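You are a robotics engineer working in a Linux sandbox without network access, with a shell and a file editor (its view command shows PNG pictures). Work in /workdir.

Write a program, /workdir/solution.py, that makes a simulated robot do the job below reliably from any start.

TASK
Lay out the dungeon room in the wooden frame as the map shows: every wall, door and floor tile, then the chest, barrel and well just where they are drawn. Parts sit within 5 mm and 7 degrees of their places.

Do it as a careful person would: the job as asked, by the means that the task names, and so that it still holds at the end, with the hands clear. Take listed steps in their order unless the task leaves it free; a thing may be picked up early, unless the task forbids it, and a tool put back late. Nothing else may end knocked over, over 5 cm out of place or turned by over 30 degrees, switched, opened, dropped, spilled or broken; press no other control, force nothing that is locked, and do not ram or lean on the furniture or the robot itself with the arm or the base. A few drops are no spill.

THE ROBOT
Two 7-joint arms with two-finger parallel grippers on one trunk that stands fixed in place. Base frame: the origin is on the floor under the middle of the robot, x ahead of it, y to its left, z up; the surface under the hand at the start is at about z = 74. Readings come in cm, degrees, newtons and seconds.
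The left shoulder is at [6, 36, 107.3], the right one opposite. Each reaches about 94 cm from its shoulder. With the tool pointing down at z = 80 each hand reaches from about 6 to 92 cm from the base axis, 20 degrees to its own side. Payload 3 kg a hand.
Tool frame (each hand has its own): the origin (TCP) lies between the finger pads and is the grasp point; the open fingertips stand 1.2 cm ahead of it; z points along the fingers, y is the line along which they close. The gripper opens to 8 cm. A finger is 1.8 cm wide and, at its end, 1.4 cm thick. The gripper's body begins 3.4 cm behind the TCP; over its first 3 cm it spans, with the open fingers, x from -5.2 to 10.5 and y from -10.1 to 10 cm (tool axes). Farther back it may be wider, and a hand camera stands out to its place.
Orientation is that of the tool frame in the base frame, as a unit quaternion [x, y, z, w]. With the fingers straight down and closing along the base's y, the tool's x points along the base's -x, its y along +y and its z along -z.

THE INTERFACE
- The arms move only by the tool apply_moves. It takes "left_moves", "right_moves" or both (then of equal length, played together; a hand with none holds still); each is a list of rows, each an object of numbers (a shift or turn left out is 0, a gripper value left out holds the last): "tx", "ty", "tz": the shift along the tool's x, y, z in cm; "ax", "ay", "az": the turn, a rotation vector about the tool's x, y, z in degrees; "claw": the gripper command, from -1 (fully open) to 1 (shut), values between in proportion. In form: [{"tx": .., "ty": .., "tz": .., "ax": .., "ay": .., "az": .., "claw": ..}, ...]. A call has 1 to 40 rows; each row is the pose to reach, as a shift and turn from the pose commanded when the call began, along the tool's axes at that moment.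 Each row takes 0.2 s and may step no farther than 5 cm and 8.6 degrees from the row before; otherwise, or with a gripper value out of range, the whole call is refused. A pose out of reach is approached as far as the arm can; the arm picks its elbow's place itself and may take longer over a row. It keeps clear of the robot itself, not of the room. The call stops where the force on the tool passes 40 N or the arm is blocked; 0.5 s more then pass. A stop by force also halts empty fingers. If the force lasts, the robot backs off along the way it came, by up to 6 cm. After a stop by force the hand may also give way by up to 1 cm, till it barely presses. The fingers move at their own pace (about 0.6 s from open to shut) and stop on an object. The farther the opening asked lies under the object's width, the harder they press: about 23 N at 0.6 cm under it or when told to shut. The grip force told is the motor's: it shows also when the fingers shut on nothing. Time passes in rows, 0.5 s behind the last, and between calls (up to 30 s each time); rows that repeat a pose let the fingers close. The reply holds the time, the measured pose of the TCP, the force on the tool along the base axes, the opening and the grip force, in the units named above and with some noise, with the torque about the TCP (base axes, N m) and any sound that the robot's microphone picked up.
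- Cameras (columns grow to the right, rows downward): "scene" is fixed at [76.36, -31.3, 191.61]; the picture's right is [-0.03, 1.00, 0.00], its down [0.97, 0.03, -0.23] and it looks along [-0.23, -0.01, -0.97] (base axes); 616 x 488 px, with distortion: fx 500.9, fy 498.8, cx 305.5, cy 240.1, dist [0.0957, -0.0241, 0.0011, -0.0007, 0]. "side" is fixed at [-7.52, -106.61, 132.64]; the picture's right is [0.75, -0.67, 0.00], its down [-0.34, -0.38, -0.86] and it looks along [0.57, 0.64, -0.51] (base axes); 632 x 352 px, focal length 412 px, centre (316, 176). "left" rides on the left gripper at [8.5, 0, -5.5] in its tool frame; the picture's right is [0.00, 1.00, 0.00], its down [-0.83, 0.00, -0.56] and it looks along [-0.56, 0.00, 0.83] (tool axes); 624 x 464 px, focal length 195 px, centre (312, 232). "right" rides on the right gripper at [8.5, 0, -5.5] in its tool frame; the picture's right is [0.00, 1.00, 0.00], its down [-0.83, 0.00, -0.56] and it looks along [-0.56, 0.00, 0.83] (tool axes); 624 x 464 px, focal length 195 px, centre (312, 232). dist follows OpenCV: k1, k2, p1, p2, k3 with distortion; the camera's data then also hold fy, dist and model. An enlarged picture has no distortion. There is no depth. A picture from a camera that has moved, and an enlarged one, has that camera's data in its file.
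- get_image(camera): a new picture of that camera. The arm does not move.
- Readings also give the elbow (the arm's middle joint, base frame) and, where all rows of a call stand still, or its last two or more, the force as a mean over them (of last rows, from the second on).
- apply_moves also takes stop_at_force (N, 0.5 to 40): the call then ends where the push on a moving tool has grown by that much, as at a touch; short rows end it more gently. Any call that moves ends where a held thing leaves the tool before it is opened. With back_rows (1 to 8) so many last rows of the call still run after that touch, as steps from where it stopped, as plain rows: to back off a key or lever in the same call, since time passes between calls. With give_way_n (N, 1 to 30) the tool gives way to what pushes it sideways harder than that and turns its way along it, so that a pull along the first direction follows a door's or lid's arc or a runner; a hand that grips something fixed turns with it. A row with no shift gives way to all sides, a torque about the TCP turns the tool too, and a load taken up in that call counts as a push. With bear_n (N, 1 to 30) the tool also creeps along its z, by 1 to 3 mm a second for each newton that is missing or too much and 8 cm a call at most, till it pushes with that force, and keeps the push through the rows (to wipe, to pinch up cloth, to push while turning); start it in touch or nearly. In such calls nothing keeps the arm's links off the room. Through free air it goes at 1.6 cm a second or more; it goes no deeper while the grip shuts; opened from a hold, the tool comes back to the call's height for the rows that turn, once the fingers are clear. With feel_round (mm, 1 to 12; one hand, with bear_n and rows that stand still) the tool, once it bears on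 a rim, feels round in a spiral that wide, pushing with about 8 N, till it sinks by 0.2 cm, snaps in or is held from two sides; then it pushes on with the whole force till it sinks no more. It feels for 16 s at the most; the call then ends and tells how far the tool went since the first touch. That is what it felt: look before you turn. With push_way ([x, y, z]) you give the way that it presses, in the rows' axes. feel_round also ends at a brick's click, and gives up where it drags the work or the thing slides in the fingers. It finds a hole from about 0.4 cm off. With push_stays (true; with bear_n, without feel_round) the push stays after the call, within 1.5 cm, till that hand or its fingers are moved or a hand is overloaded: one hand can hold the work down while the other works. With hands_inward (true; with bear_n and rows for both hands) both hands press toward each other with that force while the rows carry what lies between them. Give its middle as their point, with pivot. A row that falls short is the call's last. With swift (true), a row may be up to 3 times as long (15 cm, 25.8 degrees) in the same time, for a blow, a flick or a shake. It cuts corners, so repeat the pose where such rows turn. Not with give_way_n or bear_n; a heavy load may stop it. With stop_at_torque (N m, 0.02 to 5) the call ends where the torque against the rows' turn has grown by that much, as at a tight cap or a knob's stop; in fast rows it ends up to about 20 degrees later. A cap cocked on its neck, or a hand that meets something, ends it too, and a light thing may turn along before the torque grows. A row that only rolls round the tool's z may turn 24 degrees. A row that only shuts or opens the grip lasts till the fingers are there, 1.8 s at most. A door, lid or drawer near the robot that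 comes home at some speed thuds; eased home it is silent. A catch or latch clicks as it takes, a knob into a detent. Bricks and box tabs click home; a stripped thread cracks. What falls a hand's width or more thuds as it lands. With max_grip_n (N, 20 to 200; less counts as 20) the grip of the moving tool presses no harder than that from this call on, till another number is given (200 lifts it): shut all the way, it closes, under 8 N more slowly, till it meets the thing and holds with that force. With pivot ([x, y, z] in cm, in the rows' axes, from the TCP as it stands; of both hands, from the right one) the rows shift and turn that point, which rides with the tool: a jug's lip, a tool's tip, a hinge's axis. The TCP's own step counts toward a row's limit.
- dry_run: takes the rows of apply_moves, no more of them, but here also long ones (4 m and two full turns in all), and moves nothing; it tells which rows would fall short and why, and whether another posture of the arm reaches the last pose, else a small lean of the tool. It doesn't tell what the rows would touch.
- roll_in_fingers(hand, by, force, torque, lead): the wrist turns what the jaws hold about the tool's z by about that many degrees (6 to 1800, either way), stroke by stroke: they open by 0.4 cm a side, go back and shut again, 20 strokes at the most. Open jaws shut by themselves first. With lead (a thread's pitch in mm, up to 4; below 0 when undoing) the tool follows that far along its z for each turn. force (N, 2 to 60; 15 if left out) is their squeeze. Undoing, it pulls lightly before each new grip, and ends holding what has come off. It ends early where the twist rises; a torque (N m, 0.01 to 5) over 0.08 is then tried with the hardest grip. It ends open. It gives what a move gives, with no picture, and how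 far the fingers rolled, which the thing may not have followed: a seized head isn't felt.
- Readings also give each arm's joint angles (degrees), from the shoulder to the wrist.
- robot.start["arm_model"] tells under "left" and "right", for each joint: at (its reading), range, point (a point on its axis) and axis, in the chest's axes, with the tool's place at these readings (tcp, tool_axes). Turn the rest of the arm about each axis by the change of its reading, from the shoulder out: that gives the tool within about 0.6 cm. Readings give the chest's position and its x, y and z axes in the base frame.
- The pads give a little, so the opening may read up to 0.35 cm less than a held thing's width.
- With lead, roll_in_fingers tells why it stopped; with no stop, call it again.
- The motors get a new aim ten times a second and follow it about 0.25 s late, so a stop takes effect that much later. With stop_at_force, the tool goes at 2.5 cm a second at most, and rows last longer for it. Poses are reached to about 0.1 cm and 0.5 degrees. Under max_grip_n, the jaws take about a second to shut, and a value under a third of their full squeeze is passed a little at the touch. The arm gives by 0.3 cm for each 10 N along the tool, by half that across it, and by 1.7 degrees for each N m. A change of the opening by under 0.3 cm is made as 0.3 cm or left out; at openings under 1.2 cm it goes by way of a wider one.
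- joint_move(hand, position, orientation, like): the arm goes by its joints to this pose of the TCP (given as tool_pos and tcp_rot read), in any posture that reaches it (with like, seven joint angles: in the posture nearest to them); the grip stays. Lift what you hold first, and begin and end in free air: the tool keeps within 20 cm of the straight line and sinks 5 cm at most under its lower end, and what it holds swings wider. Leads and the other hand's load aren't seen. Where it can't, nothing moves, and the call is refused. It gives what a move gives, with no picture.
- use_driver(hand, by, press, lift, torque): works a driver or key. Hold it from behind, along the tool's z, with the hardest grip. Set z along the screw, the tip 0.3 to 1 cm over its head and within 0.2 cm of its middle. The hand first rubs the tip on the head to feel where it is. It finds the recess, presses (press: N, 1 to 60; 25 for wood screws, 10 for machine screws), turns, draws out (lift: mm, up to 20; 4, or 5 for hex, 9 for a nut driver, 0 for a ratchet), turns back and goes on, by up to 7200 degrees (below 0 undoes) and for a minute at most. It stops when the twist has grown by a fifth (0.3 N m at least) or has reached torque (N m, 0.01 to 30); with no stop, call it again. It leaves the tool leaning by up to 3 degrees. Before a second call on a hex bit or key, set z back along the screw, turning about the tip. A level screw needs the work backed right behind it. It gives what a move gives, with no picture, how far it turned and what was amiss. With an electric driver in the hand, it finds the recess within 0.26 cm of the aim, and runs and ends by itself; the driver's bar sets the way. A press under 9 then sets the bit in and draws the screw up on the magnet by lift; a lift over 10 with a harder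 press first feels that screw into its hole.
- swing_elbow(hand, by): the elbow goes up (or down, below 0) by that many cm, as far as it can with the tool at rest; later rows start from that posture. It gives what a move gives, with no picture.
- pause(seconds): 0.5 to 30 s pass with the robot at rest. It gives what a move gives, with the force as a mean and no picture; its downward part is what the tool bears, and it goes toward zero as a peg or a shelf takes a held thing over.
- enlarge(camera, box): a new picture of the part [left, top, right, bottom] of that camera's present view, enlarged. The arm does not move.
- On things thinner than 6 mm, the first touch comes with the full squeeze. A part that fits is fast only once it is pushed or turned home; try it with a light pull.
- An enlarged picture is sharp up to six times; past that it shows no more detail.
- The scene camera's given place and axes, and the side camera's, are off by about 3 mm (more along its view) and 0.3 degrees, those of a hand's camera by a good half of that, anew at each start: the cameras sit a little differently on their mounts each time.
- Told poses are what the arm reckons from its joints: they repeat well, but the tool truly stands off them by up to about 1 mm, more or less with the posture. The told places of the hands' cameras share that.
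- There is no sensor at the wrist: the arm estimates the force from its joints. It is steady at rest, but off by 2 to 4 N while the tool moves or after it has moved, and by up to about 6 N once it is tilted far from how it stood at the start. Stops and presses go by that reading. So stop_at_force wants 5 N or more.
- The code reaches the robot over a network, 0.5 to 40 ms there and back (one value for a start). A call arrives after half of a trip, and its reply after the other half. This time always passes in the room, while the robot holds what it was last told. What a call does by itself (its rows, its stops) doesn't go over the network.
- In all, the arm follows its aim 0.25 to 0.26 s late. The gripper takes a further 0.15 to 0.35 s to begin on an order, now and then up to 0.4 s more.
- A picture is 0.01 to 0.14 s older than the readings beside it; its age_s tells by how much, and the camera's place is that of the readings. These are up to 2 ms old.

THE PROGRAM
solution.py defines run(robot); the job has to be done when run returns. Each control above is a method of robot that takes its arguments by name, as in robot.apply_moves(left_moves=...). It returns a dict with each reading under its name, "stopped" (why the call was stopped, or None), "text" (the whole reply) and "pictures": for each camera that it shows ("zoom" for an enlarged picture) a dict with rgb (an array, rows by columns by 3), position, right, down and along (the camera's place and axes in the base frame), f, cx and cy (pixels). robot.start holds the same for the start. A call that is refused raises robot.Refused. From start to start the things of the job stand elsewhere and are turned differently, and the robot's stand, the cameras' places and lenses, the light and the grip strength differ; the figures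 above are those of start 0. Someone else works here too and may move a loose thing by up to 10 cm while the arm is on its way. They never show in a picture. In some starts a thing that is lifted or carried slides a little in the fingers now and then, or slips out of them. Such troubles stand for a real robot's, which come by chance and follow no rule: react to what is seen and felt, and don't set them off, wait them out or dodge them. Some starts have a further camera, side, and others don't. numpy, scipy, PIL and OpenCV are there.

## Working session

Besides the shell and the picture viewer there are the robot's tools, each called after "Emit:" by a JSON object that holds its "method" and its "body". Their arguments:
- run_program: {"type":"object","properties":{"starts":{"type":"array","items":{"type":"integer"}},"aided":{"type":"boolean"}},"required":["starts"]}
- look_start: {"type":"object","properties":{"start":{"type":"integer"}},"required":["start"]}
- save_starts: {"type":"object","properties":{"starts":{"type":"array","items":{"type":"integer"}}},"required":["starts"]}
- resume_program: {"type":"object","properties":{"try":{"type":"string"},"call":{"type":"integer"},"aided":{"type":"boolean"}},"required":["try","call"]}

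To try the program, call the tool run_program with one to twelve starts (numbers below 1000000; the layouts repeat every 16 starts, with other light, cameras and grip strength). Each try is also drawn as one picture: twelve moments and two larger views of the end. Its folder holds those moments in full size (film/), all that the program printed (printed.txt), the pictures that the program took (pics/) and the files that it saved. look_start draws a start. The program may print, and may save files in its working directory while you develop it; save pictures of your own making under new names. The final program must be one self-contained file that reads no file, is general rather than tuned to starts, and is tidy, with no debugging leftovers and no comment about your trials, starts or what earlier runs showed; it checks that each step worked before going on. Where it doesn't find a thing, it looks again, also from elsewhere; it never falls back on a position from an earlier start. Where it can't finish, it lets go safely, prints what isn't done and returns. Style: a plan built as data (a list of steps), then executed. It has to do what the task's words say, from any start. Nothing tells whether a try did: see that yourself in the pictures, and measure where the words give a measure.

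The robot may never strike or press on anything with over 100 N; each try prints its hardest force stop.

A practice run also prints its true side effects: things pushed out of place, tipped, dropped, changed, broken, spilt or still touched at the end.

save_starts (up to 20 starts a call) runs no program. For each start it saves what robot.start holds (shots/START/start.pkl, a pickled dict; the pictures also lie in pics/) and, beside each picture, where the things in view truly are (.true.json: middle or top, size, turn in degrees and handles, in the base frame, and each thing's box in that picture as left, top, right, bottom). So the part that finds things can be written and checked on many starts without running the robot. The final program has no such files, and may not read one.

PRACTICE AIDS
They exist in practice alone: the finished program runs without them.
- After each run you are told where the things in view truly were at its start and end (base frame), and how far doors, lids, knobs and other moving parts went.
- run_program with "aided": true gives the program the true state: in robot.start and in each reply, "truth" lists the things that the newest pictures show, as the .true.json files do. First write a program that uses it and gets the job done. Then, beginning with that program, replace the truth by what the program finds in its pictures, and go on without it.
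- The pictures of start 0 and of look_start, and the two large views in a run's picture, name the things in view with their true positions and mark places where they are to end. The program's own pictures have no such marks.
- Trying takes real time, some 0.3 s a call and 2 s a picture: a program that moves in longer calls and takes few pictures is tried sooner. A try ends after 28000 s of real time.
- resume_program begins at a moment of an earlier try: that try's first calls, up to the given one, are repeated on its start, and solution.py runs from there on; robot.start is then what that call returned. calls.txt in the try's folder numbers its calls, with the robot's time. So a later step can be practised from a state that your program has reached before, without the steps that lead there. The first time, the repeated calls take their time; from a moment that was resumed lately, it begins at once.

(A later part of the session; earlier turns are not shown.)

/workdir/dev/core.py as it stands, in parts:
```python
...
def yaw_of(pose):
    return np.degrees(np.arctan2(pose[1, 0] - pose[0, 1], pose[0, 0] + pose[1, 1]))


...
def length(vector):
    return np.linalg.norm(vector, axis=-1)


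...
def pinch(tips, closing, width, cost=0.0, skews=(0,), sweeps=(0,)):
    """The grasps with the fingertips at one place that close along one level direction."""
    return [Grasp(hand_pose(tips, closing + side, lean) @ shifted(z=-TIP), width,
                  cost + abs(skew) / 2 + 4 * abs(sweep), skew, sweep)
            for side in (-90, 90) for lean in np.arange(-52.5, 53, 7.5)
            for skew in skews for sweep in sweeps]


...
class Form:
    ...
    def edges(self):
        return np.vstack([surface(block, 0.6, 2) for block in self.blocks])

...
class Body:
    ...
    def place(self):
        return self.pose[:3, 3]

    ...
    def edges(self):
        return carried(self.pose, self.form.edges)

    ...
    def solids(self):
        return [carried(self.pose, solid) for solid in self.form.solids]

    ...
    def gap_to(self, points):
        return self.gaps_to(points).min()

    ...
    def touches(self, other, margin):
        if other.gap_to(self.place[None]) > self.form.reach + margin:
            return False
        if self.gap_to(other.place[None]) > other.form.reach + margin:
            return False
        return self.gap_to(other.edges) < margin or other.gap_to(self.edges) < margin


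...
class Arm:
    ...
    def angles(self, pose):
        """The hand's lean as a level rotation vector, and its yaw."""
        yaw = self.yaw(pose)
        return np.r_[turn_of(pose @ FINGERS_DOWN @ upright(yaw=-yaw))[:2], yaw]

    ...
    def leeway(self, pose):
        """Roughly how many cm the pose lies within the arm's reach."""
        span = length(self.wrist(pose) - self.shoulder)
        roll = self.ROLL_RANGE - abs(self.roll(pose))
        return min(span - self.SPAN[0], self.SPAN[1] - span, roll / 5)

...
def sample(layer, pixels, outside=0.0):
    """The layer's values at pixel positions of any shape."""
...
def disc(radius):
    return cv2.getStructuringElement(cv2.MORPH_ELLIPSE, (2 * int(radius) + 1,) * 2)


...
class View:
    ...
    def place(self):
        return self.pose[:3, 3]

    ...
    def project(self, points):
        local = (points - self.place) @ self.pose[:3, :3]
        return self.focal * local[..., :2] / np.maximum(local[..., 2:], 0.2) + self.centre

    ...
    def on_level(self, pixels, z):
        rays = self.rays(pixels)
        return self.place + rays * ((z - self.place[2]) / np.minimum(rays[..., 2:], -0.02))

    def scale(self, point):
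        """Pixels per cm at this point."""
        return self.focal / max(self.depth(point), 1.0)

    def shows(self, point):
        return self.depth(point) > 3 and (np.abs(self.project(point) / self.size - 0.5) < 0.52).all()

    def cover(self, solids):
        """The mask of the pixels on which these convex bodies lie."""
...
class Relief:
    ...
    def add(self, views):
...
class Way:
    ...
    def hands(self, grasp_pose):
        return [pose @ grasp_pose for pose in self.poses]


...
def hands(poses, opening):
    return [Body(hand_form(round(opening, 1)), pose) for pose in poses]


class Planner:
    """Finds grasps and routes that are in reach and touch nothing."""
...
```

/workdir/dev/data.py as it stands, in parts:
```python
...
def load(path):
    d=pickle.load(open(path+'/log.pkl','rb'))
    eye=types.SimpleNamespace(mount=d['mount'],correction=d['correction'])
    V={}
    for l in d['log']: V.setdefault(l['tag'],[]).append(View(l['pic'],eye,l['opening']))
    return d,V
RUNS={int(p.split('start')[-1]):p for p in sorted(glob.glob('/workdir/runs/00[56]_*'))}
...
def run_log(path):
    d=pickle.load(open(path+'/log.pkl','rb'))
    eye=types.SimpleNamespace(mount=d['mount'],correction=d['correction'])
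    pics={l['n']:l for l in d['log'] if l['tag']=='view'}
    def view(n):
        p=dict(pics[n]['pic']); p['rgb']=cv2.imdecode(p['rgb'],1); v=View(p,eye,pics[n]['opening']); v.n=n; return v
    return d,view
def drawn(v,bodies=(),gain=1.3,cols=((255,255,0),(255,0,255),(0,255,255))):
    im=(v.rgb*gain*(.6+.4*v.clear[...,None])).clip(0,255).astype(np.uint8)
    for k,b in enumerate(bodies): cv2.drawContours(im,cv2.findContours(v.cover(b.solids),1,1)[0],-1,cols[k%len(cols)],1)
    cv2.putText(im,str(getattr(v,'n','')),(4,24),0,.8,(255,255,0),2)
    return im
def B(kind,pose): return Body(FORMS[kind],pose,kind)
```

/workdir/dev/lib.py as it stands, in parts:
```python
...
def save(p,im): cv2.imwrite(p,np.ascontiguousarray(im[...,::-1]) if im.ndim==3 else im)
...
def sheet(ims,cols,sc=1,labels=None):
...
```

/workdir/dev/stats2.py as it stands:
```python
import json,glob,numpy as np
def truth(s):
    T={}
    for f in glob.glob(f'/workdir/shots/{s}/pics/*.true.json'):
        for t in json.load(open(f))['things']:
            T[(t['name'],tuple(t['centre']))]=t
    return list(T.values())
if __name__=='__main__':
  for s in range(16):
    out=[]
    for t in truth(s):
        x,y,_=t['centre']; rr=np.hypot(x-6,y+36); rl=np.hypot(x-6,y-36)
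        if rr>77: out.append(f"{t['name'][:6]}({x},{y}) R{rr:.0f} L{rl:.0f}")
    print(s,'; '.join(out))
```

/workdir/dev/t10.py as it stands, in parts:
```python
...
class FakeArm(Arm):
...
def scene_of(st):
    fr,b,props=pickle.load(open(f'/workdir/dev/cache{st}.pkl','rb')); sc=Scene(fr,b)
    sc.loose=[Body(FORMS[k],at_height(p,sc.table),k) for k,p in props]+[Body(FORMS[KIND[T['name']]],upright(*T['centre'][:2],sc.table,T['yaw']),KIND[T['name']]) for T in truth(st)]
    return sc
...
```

View /workdir/runs/012_start0/film.png

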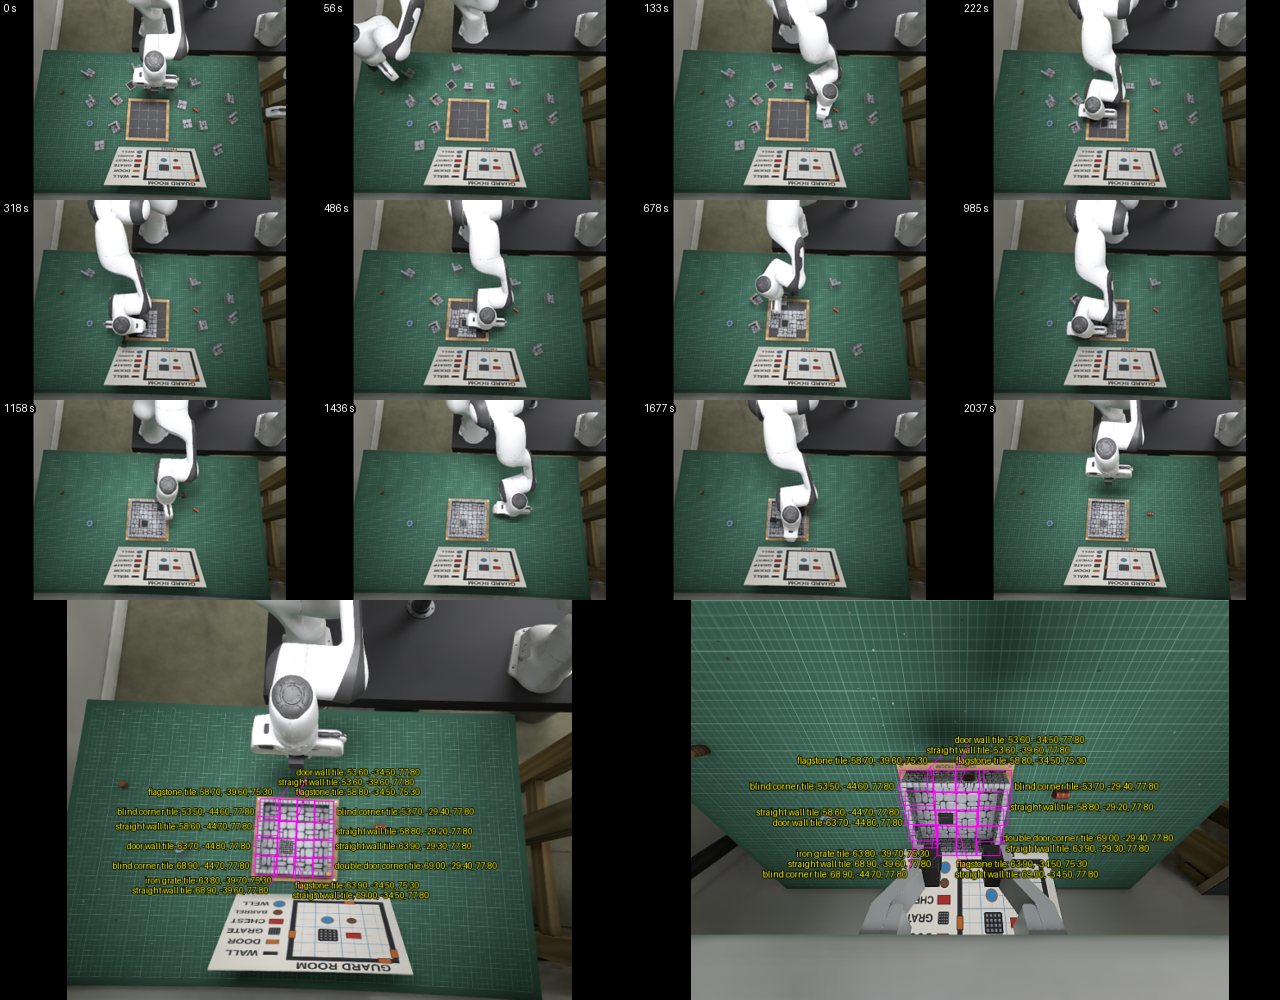

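```bash
cd /workdir && cat > dev/sheet.py <<'E'
from data import *
d,view=run_log(glob.glob('runs/'+sys.argv[1]+'*')[0])
ims=[drawn(view(int(n)),[],1.2) for n in sys.argv[2:]]
lib.save('dev/o.png',lib.sheet(ims,3,0.8 if len(ims)>6 else 1))
E
python dev/sheet.py 012 284 285 286 287 288 289 293 297 329
```

```text
(no output)
```

View /workdir/dev/o.png

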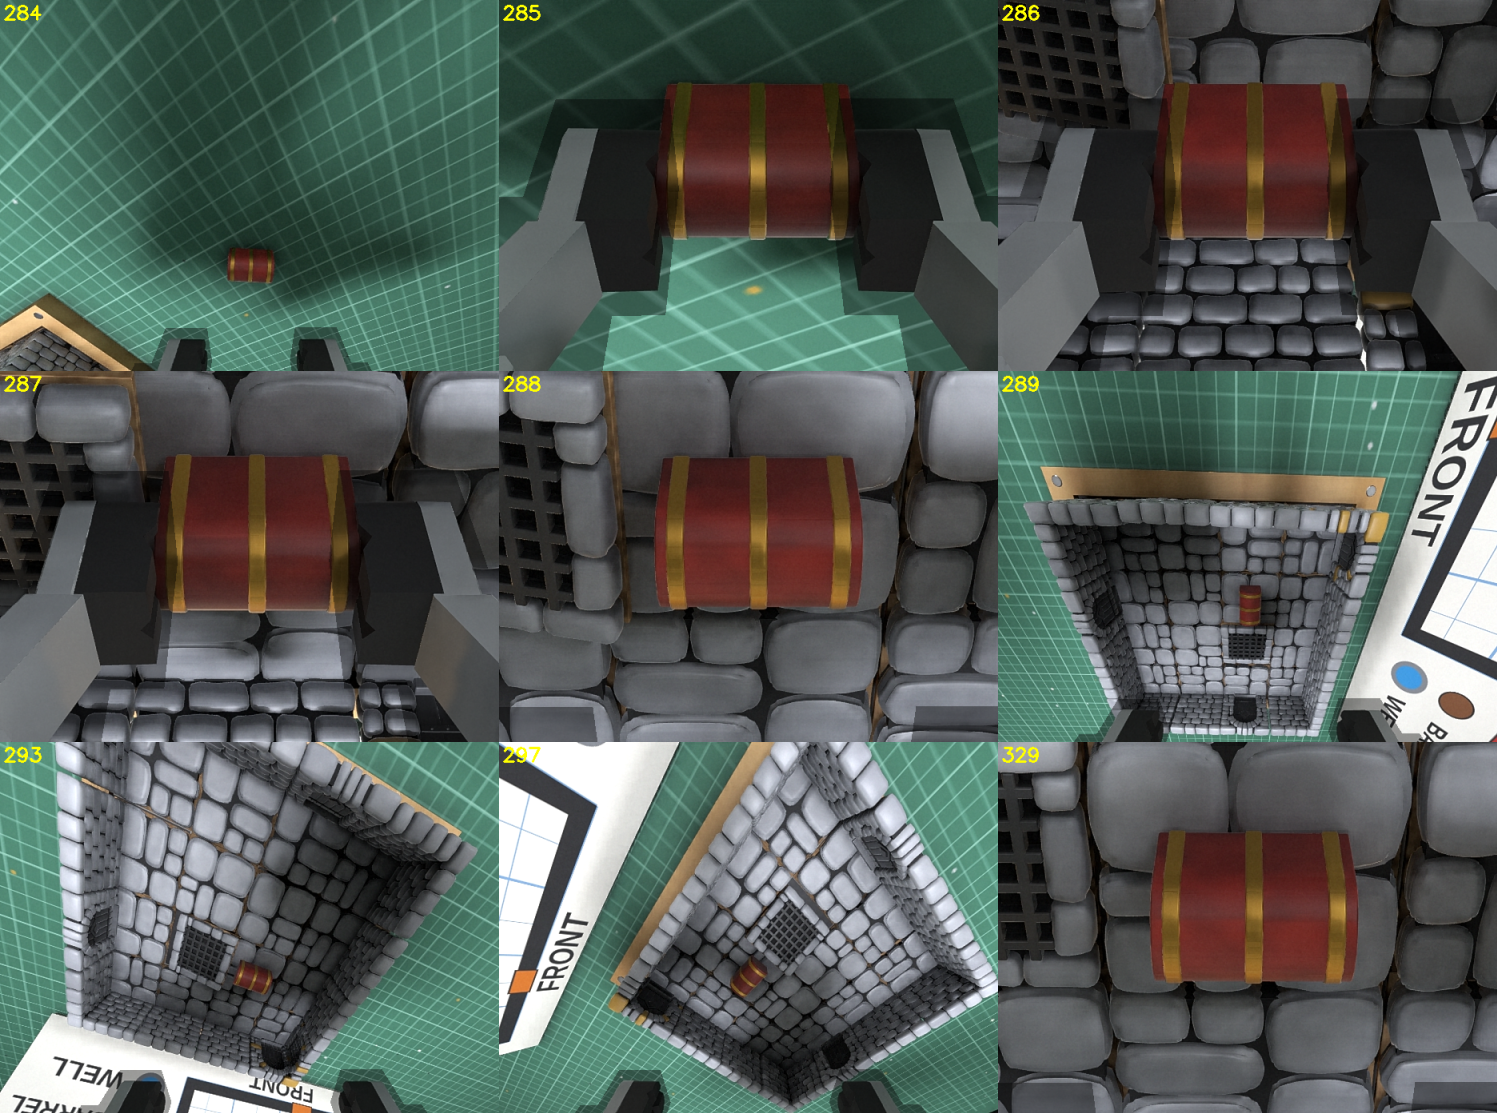

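```bash
cd /workdir && cat > dev/t27.py <<'E'
from data import *
ims=[]
for st,path in RUNS.items():
    d,V=load(path); fr,b,props=pickle.load(open(f'/workdir/dev/cache{st}.pkl','rb'))
    views=[v for k in V for v in V[k]]
    for kind,pose in sorted(props,key=lambda p:p[0]):
        p=B(kind,pose); vs=sorted([v for v in views if v.shows(p.place) and (np.abs(v.project(p.middle)/v.size-.5)<.44).all() and sample(v.clear,v.project(p.middle))>.9],key=lambda v:-v.scale(p.place))[:2]
        for v in vs:
            c=v.project(p.middle); s=v.scale(p.place)*3
            M=np.float32([[75/s,0,75-c[0]*75/s],[0,75/s,75-c[1]*75/s]])
            ims.append(cv2.warpAffine((v.rgb*1.3).clip(0,255).astype(np.uint8),M,(150,150),flags=cv2.INTER_CUBIC))
        ims+=[np.zeros((150,150,3),np.uint8)]*(2-len(vs))
lib.save('dev/o.png',lib.sheet(ims,12,0.9))
E
python dev/t27.py
```

```text
(no output)
```

View /workdir/dev/o.png

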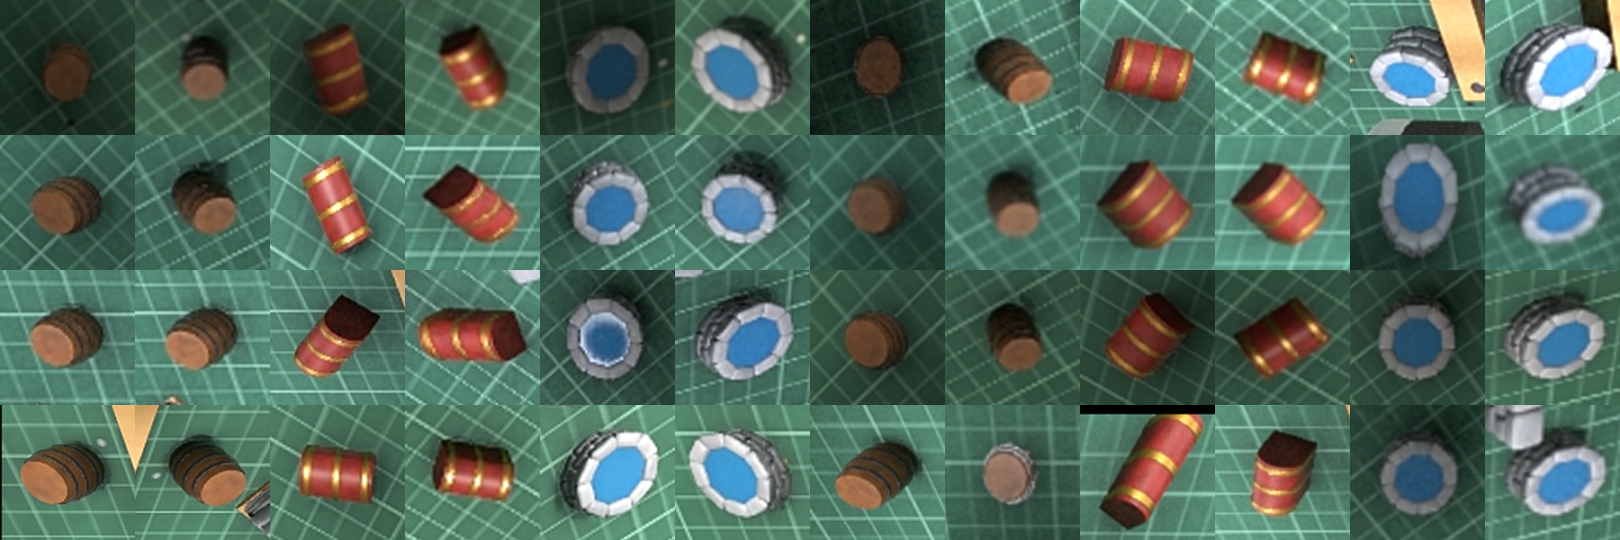

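```bash
cd /workdir && cat > dev/t28.py <<'E'
from data import *
ims=[]
for st,path in RUNS.items():
    d,V=load(path); fr,b,props=pickle.load(open(f'/workdir/dev/cache{st}.pkl','rb'))
    views=[v for k in V for v in V[k]]
    for kind,pose in sorted(props,key=lambda p:p[0]):
        p=B(kind,pose); vs=sorted([v for v in views if v.shows(p.place) and (np.abs(v.project(p.middle)/v.size-.5)<.44).all() and sample(v.clear,v.project(p.middle))>.9],key=lambda v:-v.scale(p.place))[:4]
        out=[]
        if kind=='well':
            pts=[]
            for v in vs:
                r,g,bl=v.logs; m=(np.minimum(bl-r-0.55,bl-g-0.15)>0)&(v.cover(p.solids)>0)
                c=max(cv2.findContours(m.astype(np.uint8),0,1)[0],key=len)[:,0].astype(float); pts.append((v,c))
                out.append(np.median(np.c_[(bl-r)[m],(bl-g)[m]],0).round(2))
            def f(x): return np.concatenate([length(v.on_level(c,p.place[2]+x[3])[:,:2]-x[:2])-x[2]+0.5/v.scale(p.place) for v,c in pts])
            s=least_squares(f,[*p.place[:2],1,1.8],loss='cauchy',f_scale=.05); print(st,'well',(s.x-[*p.place[:2],0,0]).round(2),np.median(abs(s.fun)).round(3),out[:2],end=' ')
            v=vs[0]; r,g,bl=v.logs; m=(v.cover(p.solids)>0)&(bl-r<.45)&(g>np.log(70)); print('stone',np.median((r-bl)[m]).round(2),np.median((g-bl)[m]).round(2))
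        else:
            for v in vs[:3]:
                r,g,bl=v.logs; m=cv2.erode(v.cover(p.solids),disc(2))>0; out.append(np.percentile((r-bl)[m],(5,25,50)).round(2))
            print(st,kind,*out)
E
python dev/t28.py; grep -n "SHORT" runs/012_start0/log.txt | cut -c1-330; head -5 runs/012_start0/calls.txt | cut -c1-200
```

```text
13 barrel [0.5  0.68 0.74] [0.19 0.3  0.46] [0.13 0.46 0.62]
13 chest [0.73 0.91 0.97] [0.5  0.77 0.91] [0.43 0.73 0.92]
13 well [-0.06  0.04  0.96  1.84] 0.034 [array([0.91, 0.25], dtype=float32), array([1.  , 0.28], dtype=float32)] stone 0.03 0.03
6 barrel [0.48 0.59 0.64] [0.23 0.47 0.55] [0.26 0.48 0.53]
6 chest [0.7  0.79 0.88] [0.59 0.72 0.85] [0.56 0.7  0.84]
6 well [-0.07  0.03  0.99  1.8 ] 0.027 [array([1.13, 0.33], dtype=float32), array([1.1 , 0.33], dtype=float32)] stone -0.09 -0.04
0 barrel [0.36 0.52 0.62] [0.24 0.42 0.54] [0.33 0.44 0.52]
0 chest [0.46 0.62 0.78] [0.72 0.82 0.88] [0.64 0.82 0.88]
0 well [ 0.01 -0.02  0.99  1.8 ] 0.041 [array([1.08, 0.35], dtype=float32), array([0.77, 0.3 ], dtype=float32)] stone -0.1 -0.04
10 barrel [0.29 0.46 0.52] [0.08 0.3  0.39] [0.06 0.38 0.47]
10 chest [0.54 0.72 0.78] [0.57 0.73 0.79] [0.41 0.53 0.69]
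10 well [-0.03  0.01  1.    1.84] 0.036 [array([1.06, 0.34], dtype=float32), array([1.02, 0.34], dtype=float32)] stone -0.12 -0.05
12 barrel [0.4  0.49 0.57] [0.32 0.48 0.55] [0.17 0.33 0.45]
12 chest [0.64 0.73 0.81] [0.67 0.82 0.89] [0.47 0.65 0.85]
12 well [0.07 0.08 0.98 1.88] 0.049 [array([0.98, 0.33], dtype=float32), array([1.12, 0.36], dtype=float32)] stone -0.08 -0.05
14 barrel [0.45 0.61 0.69] [0.39 0.53 0.61] [0.3  0.53 0.61]
14 chest [0.8  0.9  0.98] [0.67 0.86 1.01]
14 well [0.05 0.02 0.95 1.77] 0.031 [array([0.91, 0.27], dtype=float32), array([1.02, 0.3 ], dtype=float32)] stone 0.0 0.01
2 barrel [0.21 0.41 0.69] [0.18 0.39 0.66] [0.06 0.24 0.48]
2 chest [0.54 0.71 0.94] [0.53 0.68 0.86] [0.69 0.82 0.92]
2 well [ 0.   -0.01  1.    1.8 ] 0.031 [array([1.04, 0.28], dtype=float32), array([1.12, 0.29], dtype=float32)] stone -0.03 0.0
8 barrel [0.19 0.35 0.58] [0.09 0.28 0.36] [0.47 0.67 0.73]
8 chest [0.49 0.71 0.82] [0.47 0.67 0.74] [0.74 0.87 0.93]
8 well [-0.02 -0.01  0.95  1.8 ] 0.032 [array([0.91, 0.28], dtype=float32), array([1.02, 0.32], dtype=float32)] stone -0.06 -0.02
280:[898 p194]   SHORT [  70.74  -44.25   80.25 -127.47  126.4     1.51] [  70.9   -44.27   80.75  127.81 -126.73   -1.98] [-17.4, 40.3, 10.8, 101.4, -9.7, 40.3, -92.0] clock: 897.7
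364:[1122 p241]   SHORT [  38.18  -24.8    83.2  -174.73   -0.25  -42.93] [ 39.33 -24.18  83.21 174.65   0.18  42.59] [-129.0, -12.2, 162.6, 173.8, 23.7, -30.4, -168.6] clock: 1121.8
1 3.0 s apply_moves
2 3.9 s apply_moves
3 3.9 s enlarge
4 7.1 s apply_moves
5 7.1 s enlarge
```

```bash
cd /workdir && python - <<'E'
import sys; sys.path.insert(0,'dev')
from t10 import *
sc=scene_of(10)
print(sc.board.pose.round(2)); print(sc.board.solids[0].round(1)); print(sc.frame.pose.round(2))
for p in sc.loose: print(p.kind,p.place.round(1),round(yaw_of(p.pose)))
E
ls shots/10/pics
```

```text
[[ -0.02   0.5   -0.86  85.4 ]
 [ -1.    -0.01   0.01 -30.13]
 [  0.     0.86   0.5   87.56]
 [  0.     0.     0.     1.  ]]
[[ 77.5 -15.2  74.1]
 [ 93.2 -15.4 101.2]
 [ 94.3 -15.4 100.5]
 [ 94.  -15.5  74. ]
 [ 76.8 -58.4  74.2]
 [ 92.6 -58.6 101.3]
 [ 93.7 -58.6 100.6]
 [ 93.3 -58.7  74.1]]
[[  1.     0.     0.    61.24]
 [ -0.     1.     0.   -37.03]
 [  0.     0.     1.    75.01]
 [  0.     0.     0.     1.  ]]
chest [ 38.6 -16.7  74.1] 55
well [ 88.1 -64.3  74.1] -4
barrel [ 48.6 -78.9  74.1] 9
flagstone [45.3 -5.8 74.1] -98
grate [ 39.9 -23.9  74.1] -8
flagstone [ 30.7 -31.6  74.1] 16
flagstone [ 45.4 -70.8  74.1] 50
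wall [ 36.4 -10.2  74.1] -167
door corner [ 38.5 -55.8  74.1] -107
corner [ 55.1 -16.5  74.1] -107
wall [ 58.1 -63.7  74.1] -146
wall [74.9 -7.8 74.1] 175
door [ 48.7 -57.5  74.1] -130
wall [ 64.7 -21.   74.1] -15
wall [ 67.5 -54.   74.1] -82
wall [59.2 -6.  74.1] 115
corner [ 64.  -83.9  74.1] 76
door [42.3  6.3 74.1] 176
corner [ 59.1 -73.4  74.1] -132
000_left.json
000_left.png
000_left.true.json
000_right.json
000_right.png
000_right.true.json
000_scene.json
000_scene.png
000_scene.true.json
000_side.json
000_side.png
000_side.true.json
```

```bash
cd /workdir && python - <<'E'
import cv2,numpy as np,glob
ims=[]
for s in range(16):
    im=cv2.imread(f'shots/{s}/pics/000_scene.png'); im=cv2.resize(im,(400,316),interpolation=cv2.INTER_AREA); cv2.putText(im,str(s),(4,24),0,.8,(0,255,255),2); ims.append(im)
cv2.imwrite('dev/o.png',np.vstack([np.hstack(ims[k*4:k*4+4]) for k in range(4)]))
E
```

```text
(no output)
```

View /workdir/dev/o.png

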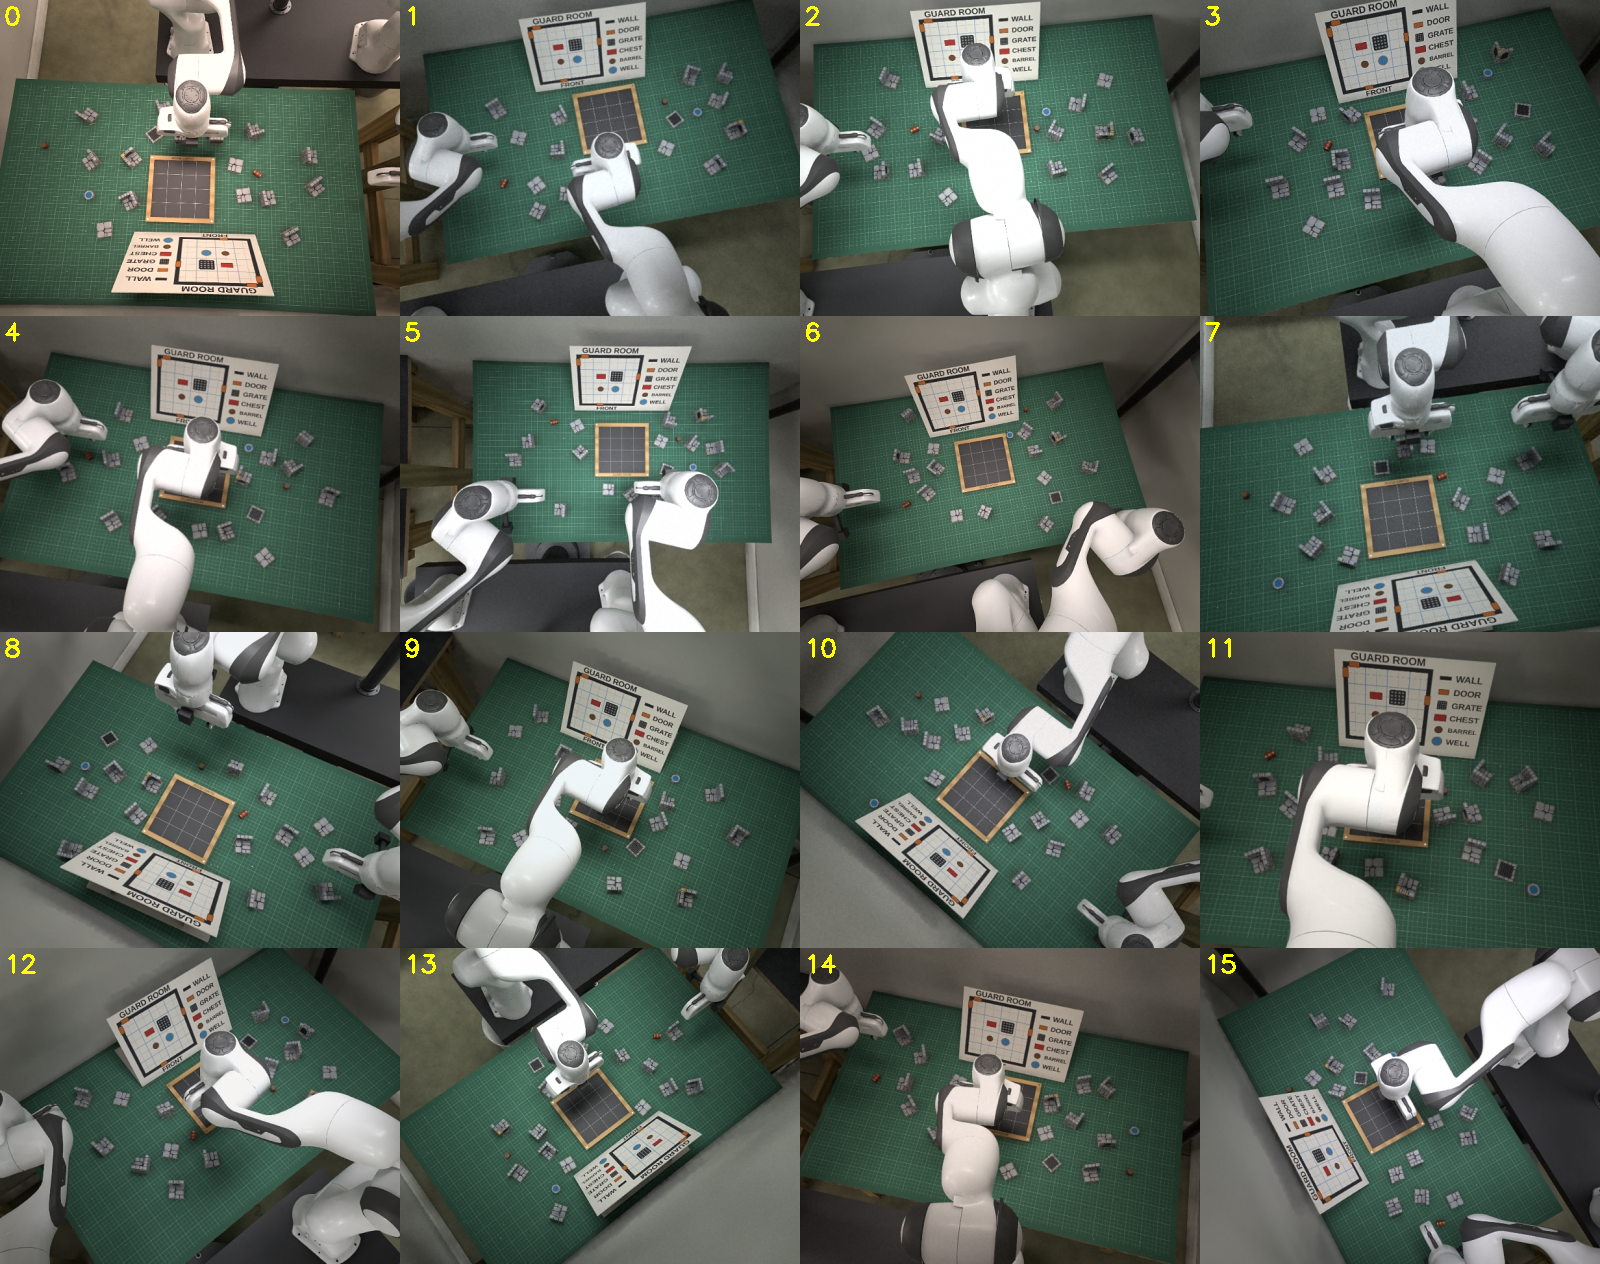

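```bash
cd /workdir && cat > dev/t29.py <<'E'
from t10 import *
sc=scene_of(10); arm=FakeArm(); pl=Planner(sc,arm)
well=[p for p in sc.loose if p.kind=='well'][0]; res=[]
for z in (0.85,1.3):
  for closing in range(0,180,10):
    for g in pinch((0,0,z),closing,3.2,0,(0,-8,8,-15,15,-22,22),(0,-1,1)):
        h=well.pose@g.before; lw=arm.leeway(h)
        if lw<-1.5: continue
        b=hands([h],g.opening)[0]
        gap=min(b.gap_to(sc.board.edges),sc.board.gap_to(b.edges))
        if gap>-0.3: res.append((min(lw,gap),lw,gap,z,closing,g.skew,g.sweep,*arm.angles(h).round(),h[2,3]-sc.table,b.edges[:,2].min()-sc.table,b.touches(well,.15)))
for r in sorted(res)[::-1][:25]: print(np.array(r).round(2))
print(arm.shoulder)
E
python dev/t29.py; python - <<'E'
import pickle,numpy as np
for s in range(16):
    d=pickle.load(open(f'/workdir/shots/{s}/start.pkl','rb')); print(s,np.add(d['chest position'],d['arm_model']['right']['point'][1]).round(1),d['right_joint angles'],d['right_tool_pos'],d['left_tool_pos'])
E
```

```text
[  0.63   0.7    0.63   1.3  160.    22.     1.    10.   -29.    62.     3.48   0.2    0.  ]
[  0.63   0.7    0.63   0.85 160.    22.     1.    10.   -29.    62.     3.48   0.2    0.  ]
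[  0.53   0.53   0.86   1.3  160.    22.     1.    17.   -33.    60.     3.41   0.2    0.  ]
[  0.53   0.53   0.86   0.85 160.    22.     1.    17.   -33.    60.     3.41   0.2    0.  ]
[  0.33   0.33   0.43   1.3    0.    22.     1.    -1.   -22.    86.     3.35   0.2    0.  ]
[  0.33   0.33   0.43   0.85   0.    22.     1.    -1.   -22.    86.     3.35   0.2    0.  ]
[  0.29   0.29   0.74   1.3   20.    22.     1.    -1.   -23.   108.     3.45   0.2    0.  ]
[  0.29   0.29   0.74   0.85  20.    22.     1.    -1.   -23.   108.     3.45   0.2    0.  ]
[  0.25   0.25   1.08   1.3  160.    22.     1.    23.   -36.    59.     3.28  -0.2    0.  ]
[  0.25   0.25   1.08   0.85 160.    22.     1.    23.   -36.    59.     3.28  -0.2    0.  ]
[  0.21   0.37   0.21   1.3  170.    22.     1.     2.   -23.    75.     3.45   0.2    0.  ]
[  0.21   0.37   0.21   0.85 170.    22.     1.     2.   -23.    75.     3.45   0.2    0.  ]
[  0.17   0.76   0.17   1.3  160.    22.     1.     4.   -26.    63.     3.49   0.2    0.  ]
[  0.17   0.76   0.17   0.85 160.    22.     1.     4.   -26.    63.     3.49   0.2    0.  ]
[  0.08   0.08   0.23   1.3  150.    15.     1.    21.   -34.    51.     2.82  -0.37   0.  ]
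[  0.08   0.08   0.23   0.85 150.    15.     1.    21.   -34.    51.     2.82  -0.37   0.  ]
[  0.05   0.05   0.83   1.3  170.    22.     1.     9.   -25.    73.     3.49   0.2    0.  ]
[  0.05   0.05   0.83   0.85 170.    22.     1.     9.   -25.    73.     3.49   0.2    0.  ]
[  0.04   0.69   0.04   1.3   10.    22.     1.    -5.   -23.    98.     3.45   0.2    0.  ]
[  0.04   0.69   0.04   0.85  10.    22.     1.    -5.   -23.    98.     3.45   0.2    0.  ]
[ -0.03  -0.03   0.59   1.3  150.    15.     1.    27.   -38.    50.     2.69  -1.95   0.  ]
[ -0.03  -0.03   0.59   0.85 150.    15.     1.    27.   -38.    50.     2.69  -1.95   0.  ]
[  -0.03   -0.03    0.11    1.3   150.    -15.     -1.     27.    -38.   -130.      2.69    0.2     0.  ]
[  -0.03   -0.03    0.11    0.85  150.    -15.     -1.     27.    -38.   -130.      2.69    0.2     0.  ]
[ -0.04  -0.04   0.18   1.3  140.     8.     1.    31.   -43.    42.     2.14  -3.68   1.  ]
[  6.  -36.  107.3]
0 [  6.  -36.  107.3] [-0.8, -15.4, 4.8, 148.6, 1.7, 46.8, 2.7] [47.9, -33.09, 98.99] [60.99, 22.4, 103.69]
1 [  6.  -36.  107.3] [3.7, -25.5, 4.4, 154.9, 2.4, 50.6, 6.1] [43.2, -30.75, 100.63] [57.01, 10.1, 97.85]
2 [  6.  -36.  107.3] [5.2, 3.2, -2.0, 122.7, 0.1, 54.1, 3.1] [60.65, -32.95, 101.82] [47.78, 8.24, 104.62]
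3 [  6.  -36.  107.3] [2.0, -21.4, 4.7, 147.1, 2.1, 54.2, 5.2] [46.66, -31.11, 103.26] [63.41, 17.62, 98.29]
4 [  6.  -36.  107.3] [-4.0, -14.1, -0.2, 132.2, -0.1, 62.0, -4.1] [52.71, -39.44, 108.44] [58.8, -0.27, 101.28]
5 [  6.  -36.  107.3] [-12.7, -15.5, -0.3, 134.4, -0.1, 61.0, -12.8] [50.76, -46.32, 107.89] [48.51, 0.33, 107.35]
6 [  6.  -36.  107.3] [-61.8, -19.1, 0.5, 145.8, 0.2, 53.3, -61.5] [26.15, -72.85, 102.85] [48.19, 5.54, 103.91]
7 [  6.  -36.  107.3] [-0.5, -22.5, 4.7, 148.4, 2.2, 54.1, 2.5] [46.18, -32.99, 103.09] [48.5, 1.7, 104.55]
8 [  6.  -36.  107.3] [-13.7, -31.3, 1.6, 146.9, 0.9, 64.5, -12.7] [42.8, -43.81, 108.74] [60.61, 10.67, 99.21]
9 [  6.  -36.  107.3] [-4.9, -10.4, -0.2, 132.4, 0.0, 57.9, -5.1] [53.94, -40.3, 105.77] [47.92, 7.69, 102.9]
10 [  6.  -36.  107.3] [0.5, -10.5, 2.4, 143.6, 0.6, 46.9, 2.4] [50.77, -33.74, 98.98] [68.1, 15.74, 98.75]
11 [  6.  -36.  107.3] [-3.7, -12.4, -0.3, 133.9, -0.1, 58.5, -3.9] [53.03, -39.25, 106.22] [47.97, 7.08, 103.32]
12 [  6.  -36.  107.3] [5.3, -17.4, 4.8, 137.6, 1.7, 59.8, 9.0] [49.84, -27.96, 107.0] [66.9, 18.89, 108.74]
13 [  6.  -36.  107.3] [-3.3, -6.3, 0.8, 135.1, 0.1, 51.3, -2.5] [54.51, -38.17, 101.28] [60.06, 10.75, 103.9]
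14 [  6.  -36.  107.3] [3.7, -9.6, 4.5, 142.9, 1.1, 46.7, 7.4] [50.74, -29.56, 98.74] [64.06, 16.34, 103.6]
15 [  6.  -36.  107.3] [-1.0, -8.6, -0.8, 129.7, -0.2, 58.9, -1.8] [55.36, -37.59, 106.3] [67.23, 10.88, 103.01]
```

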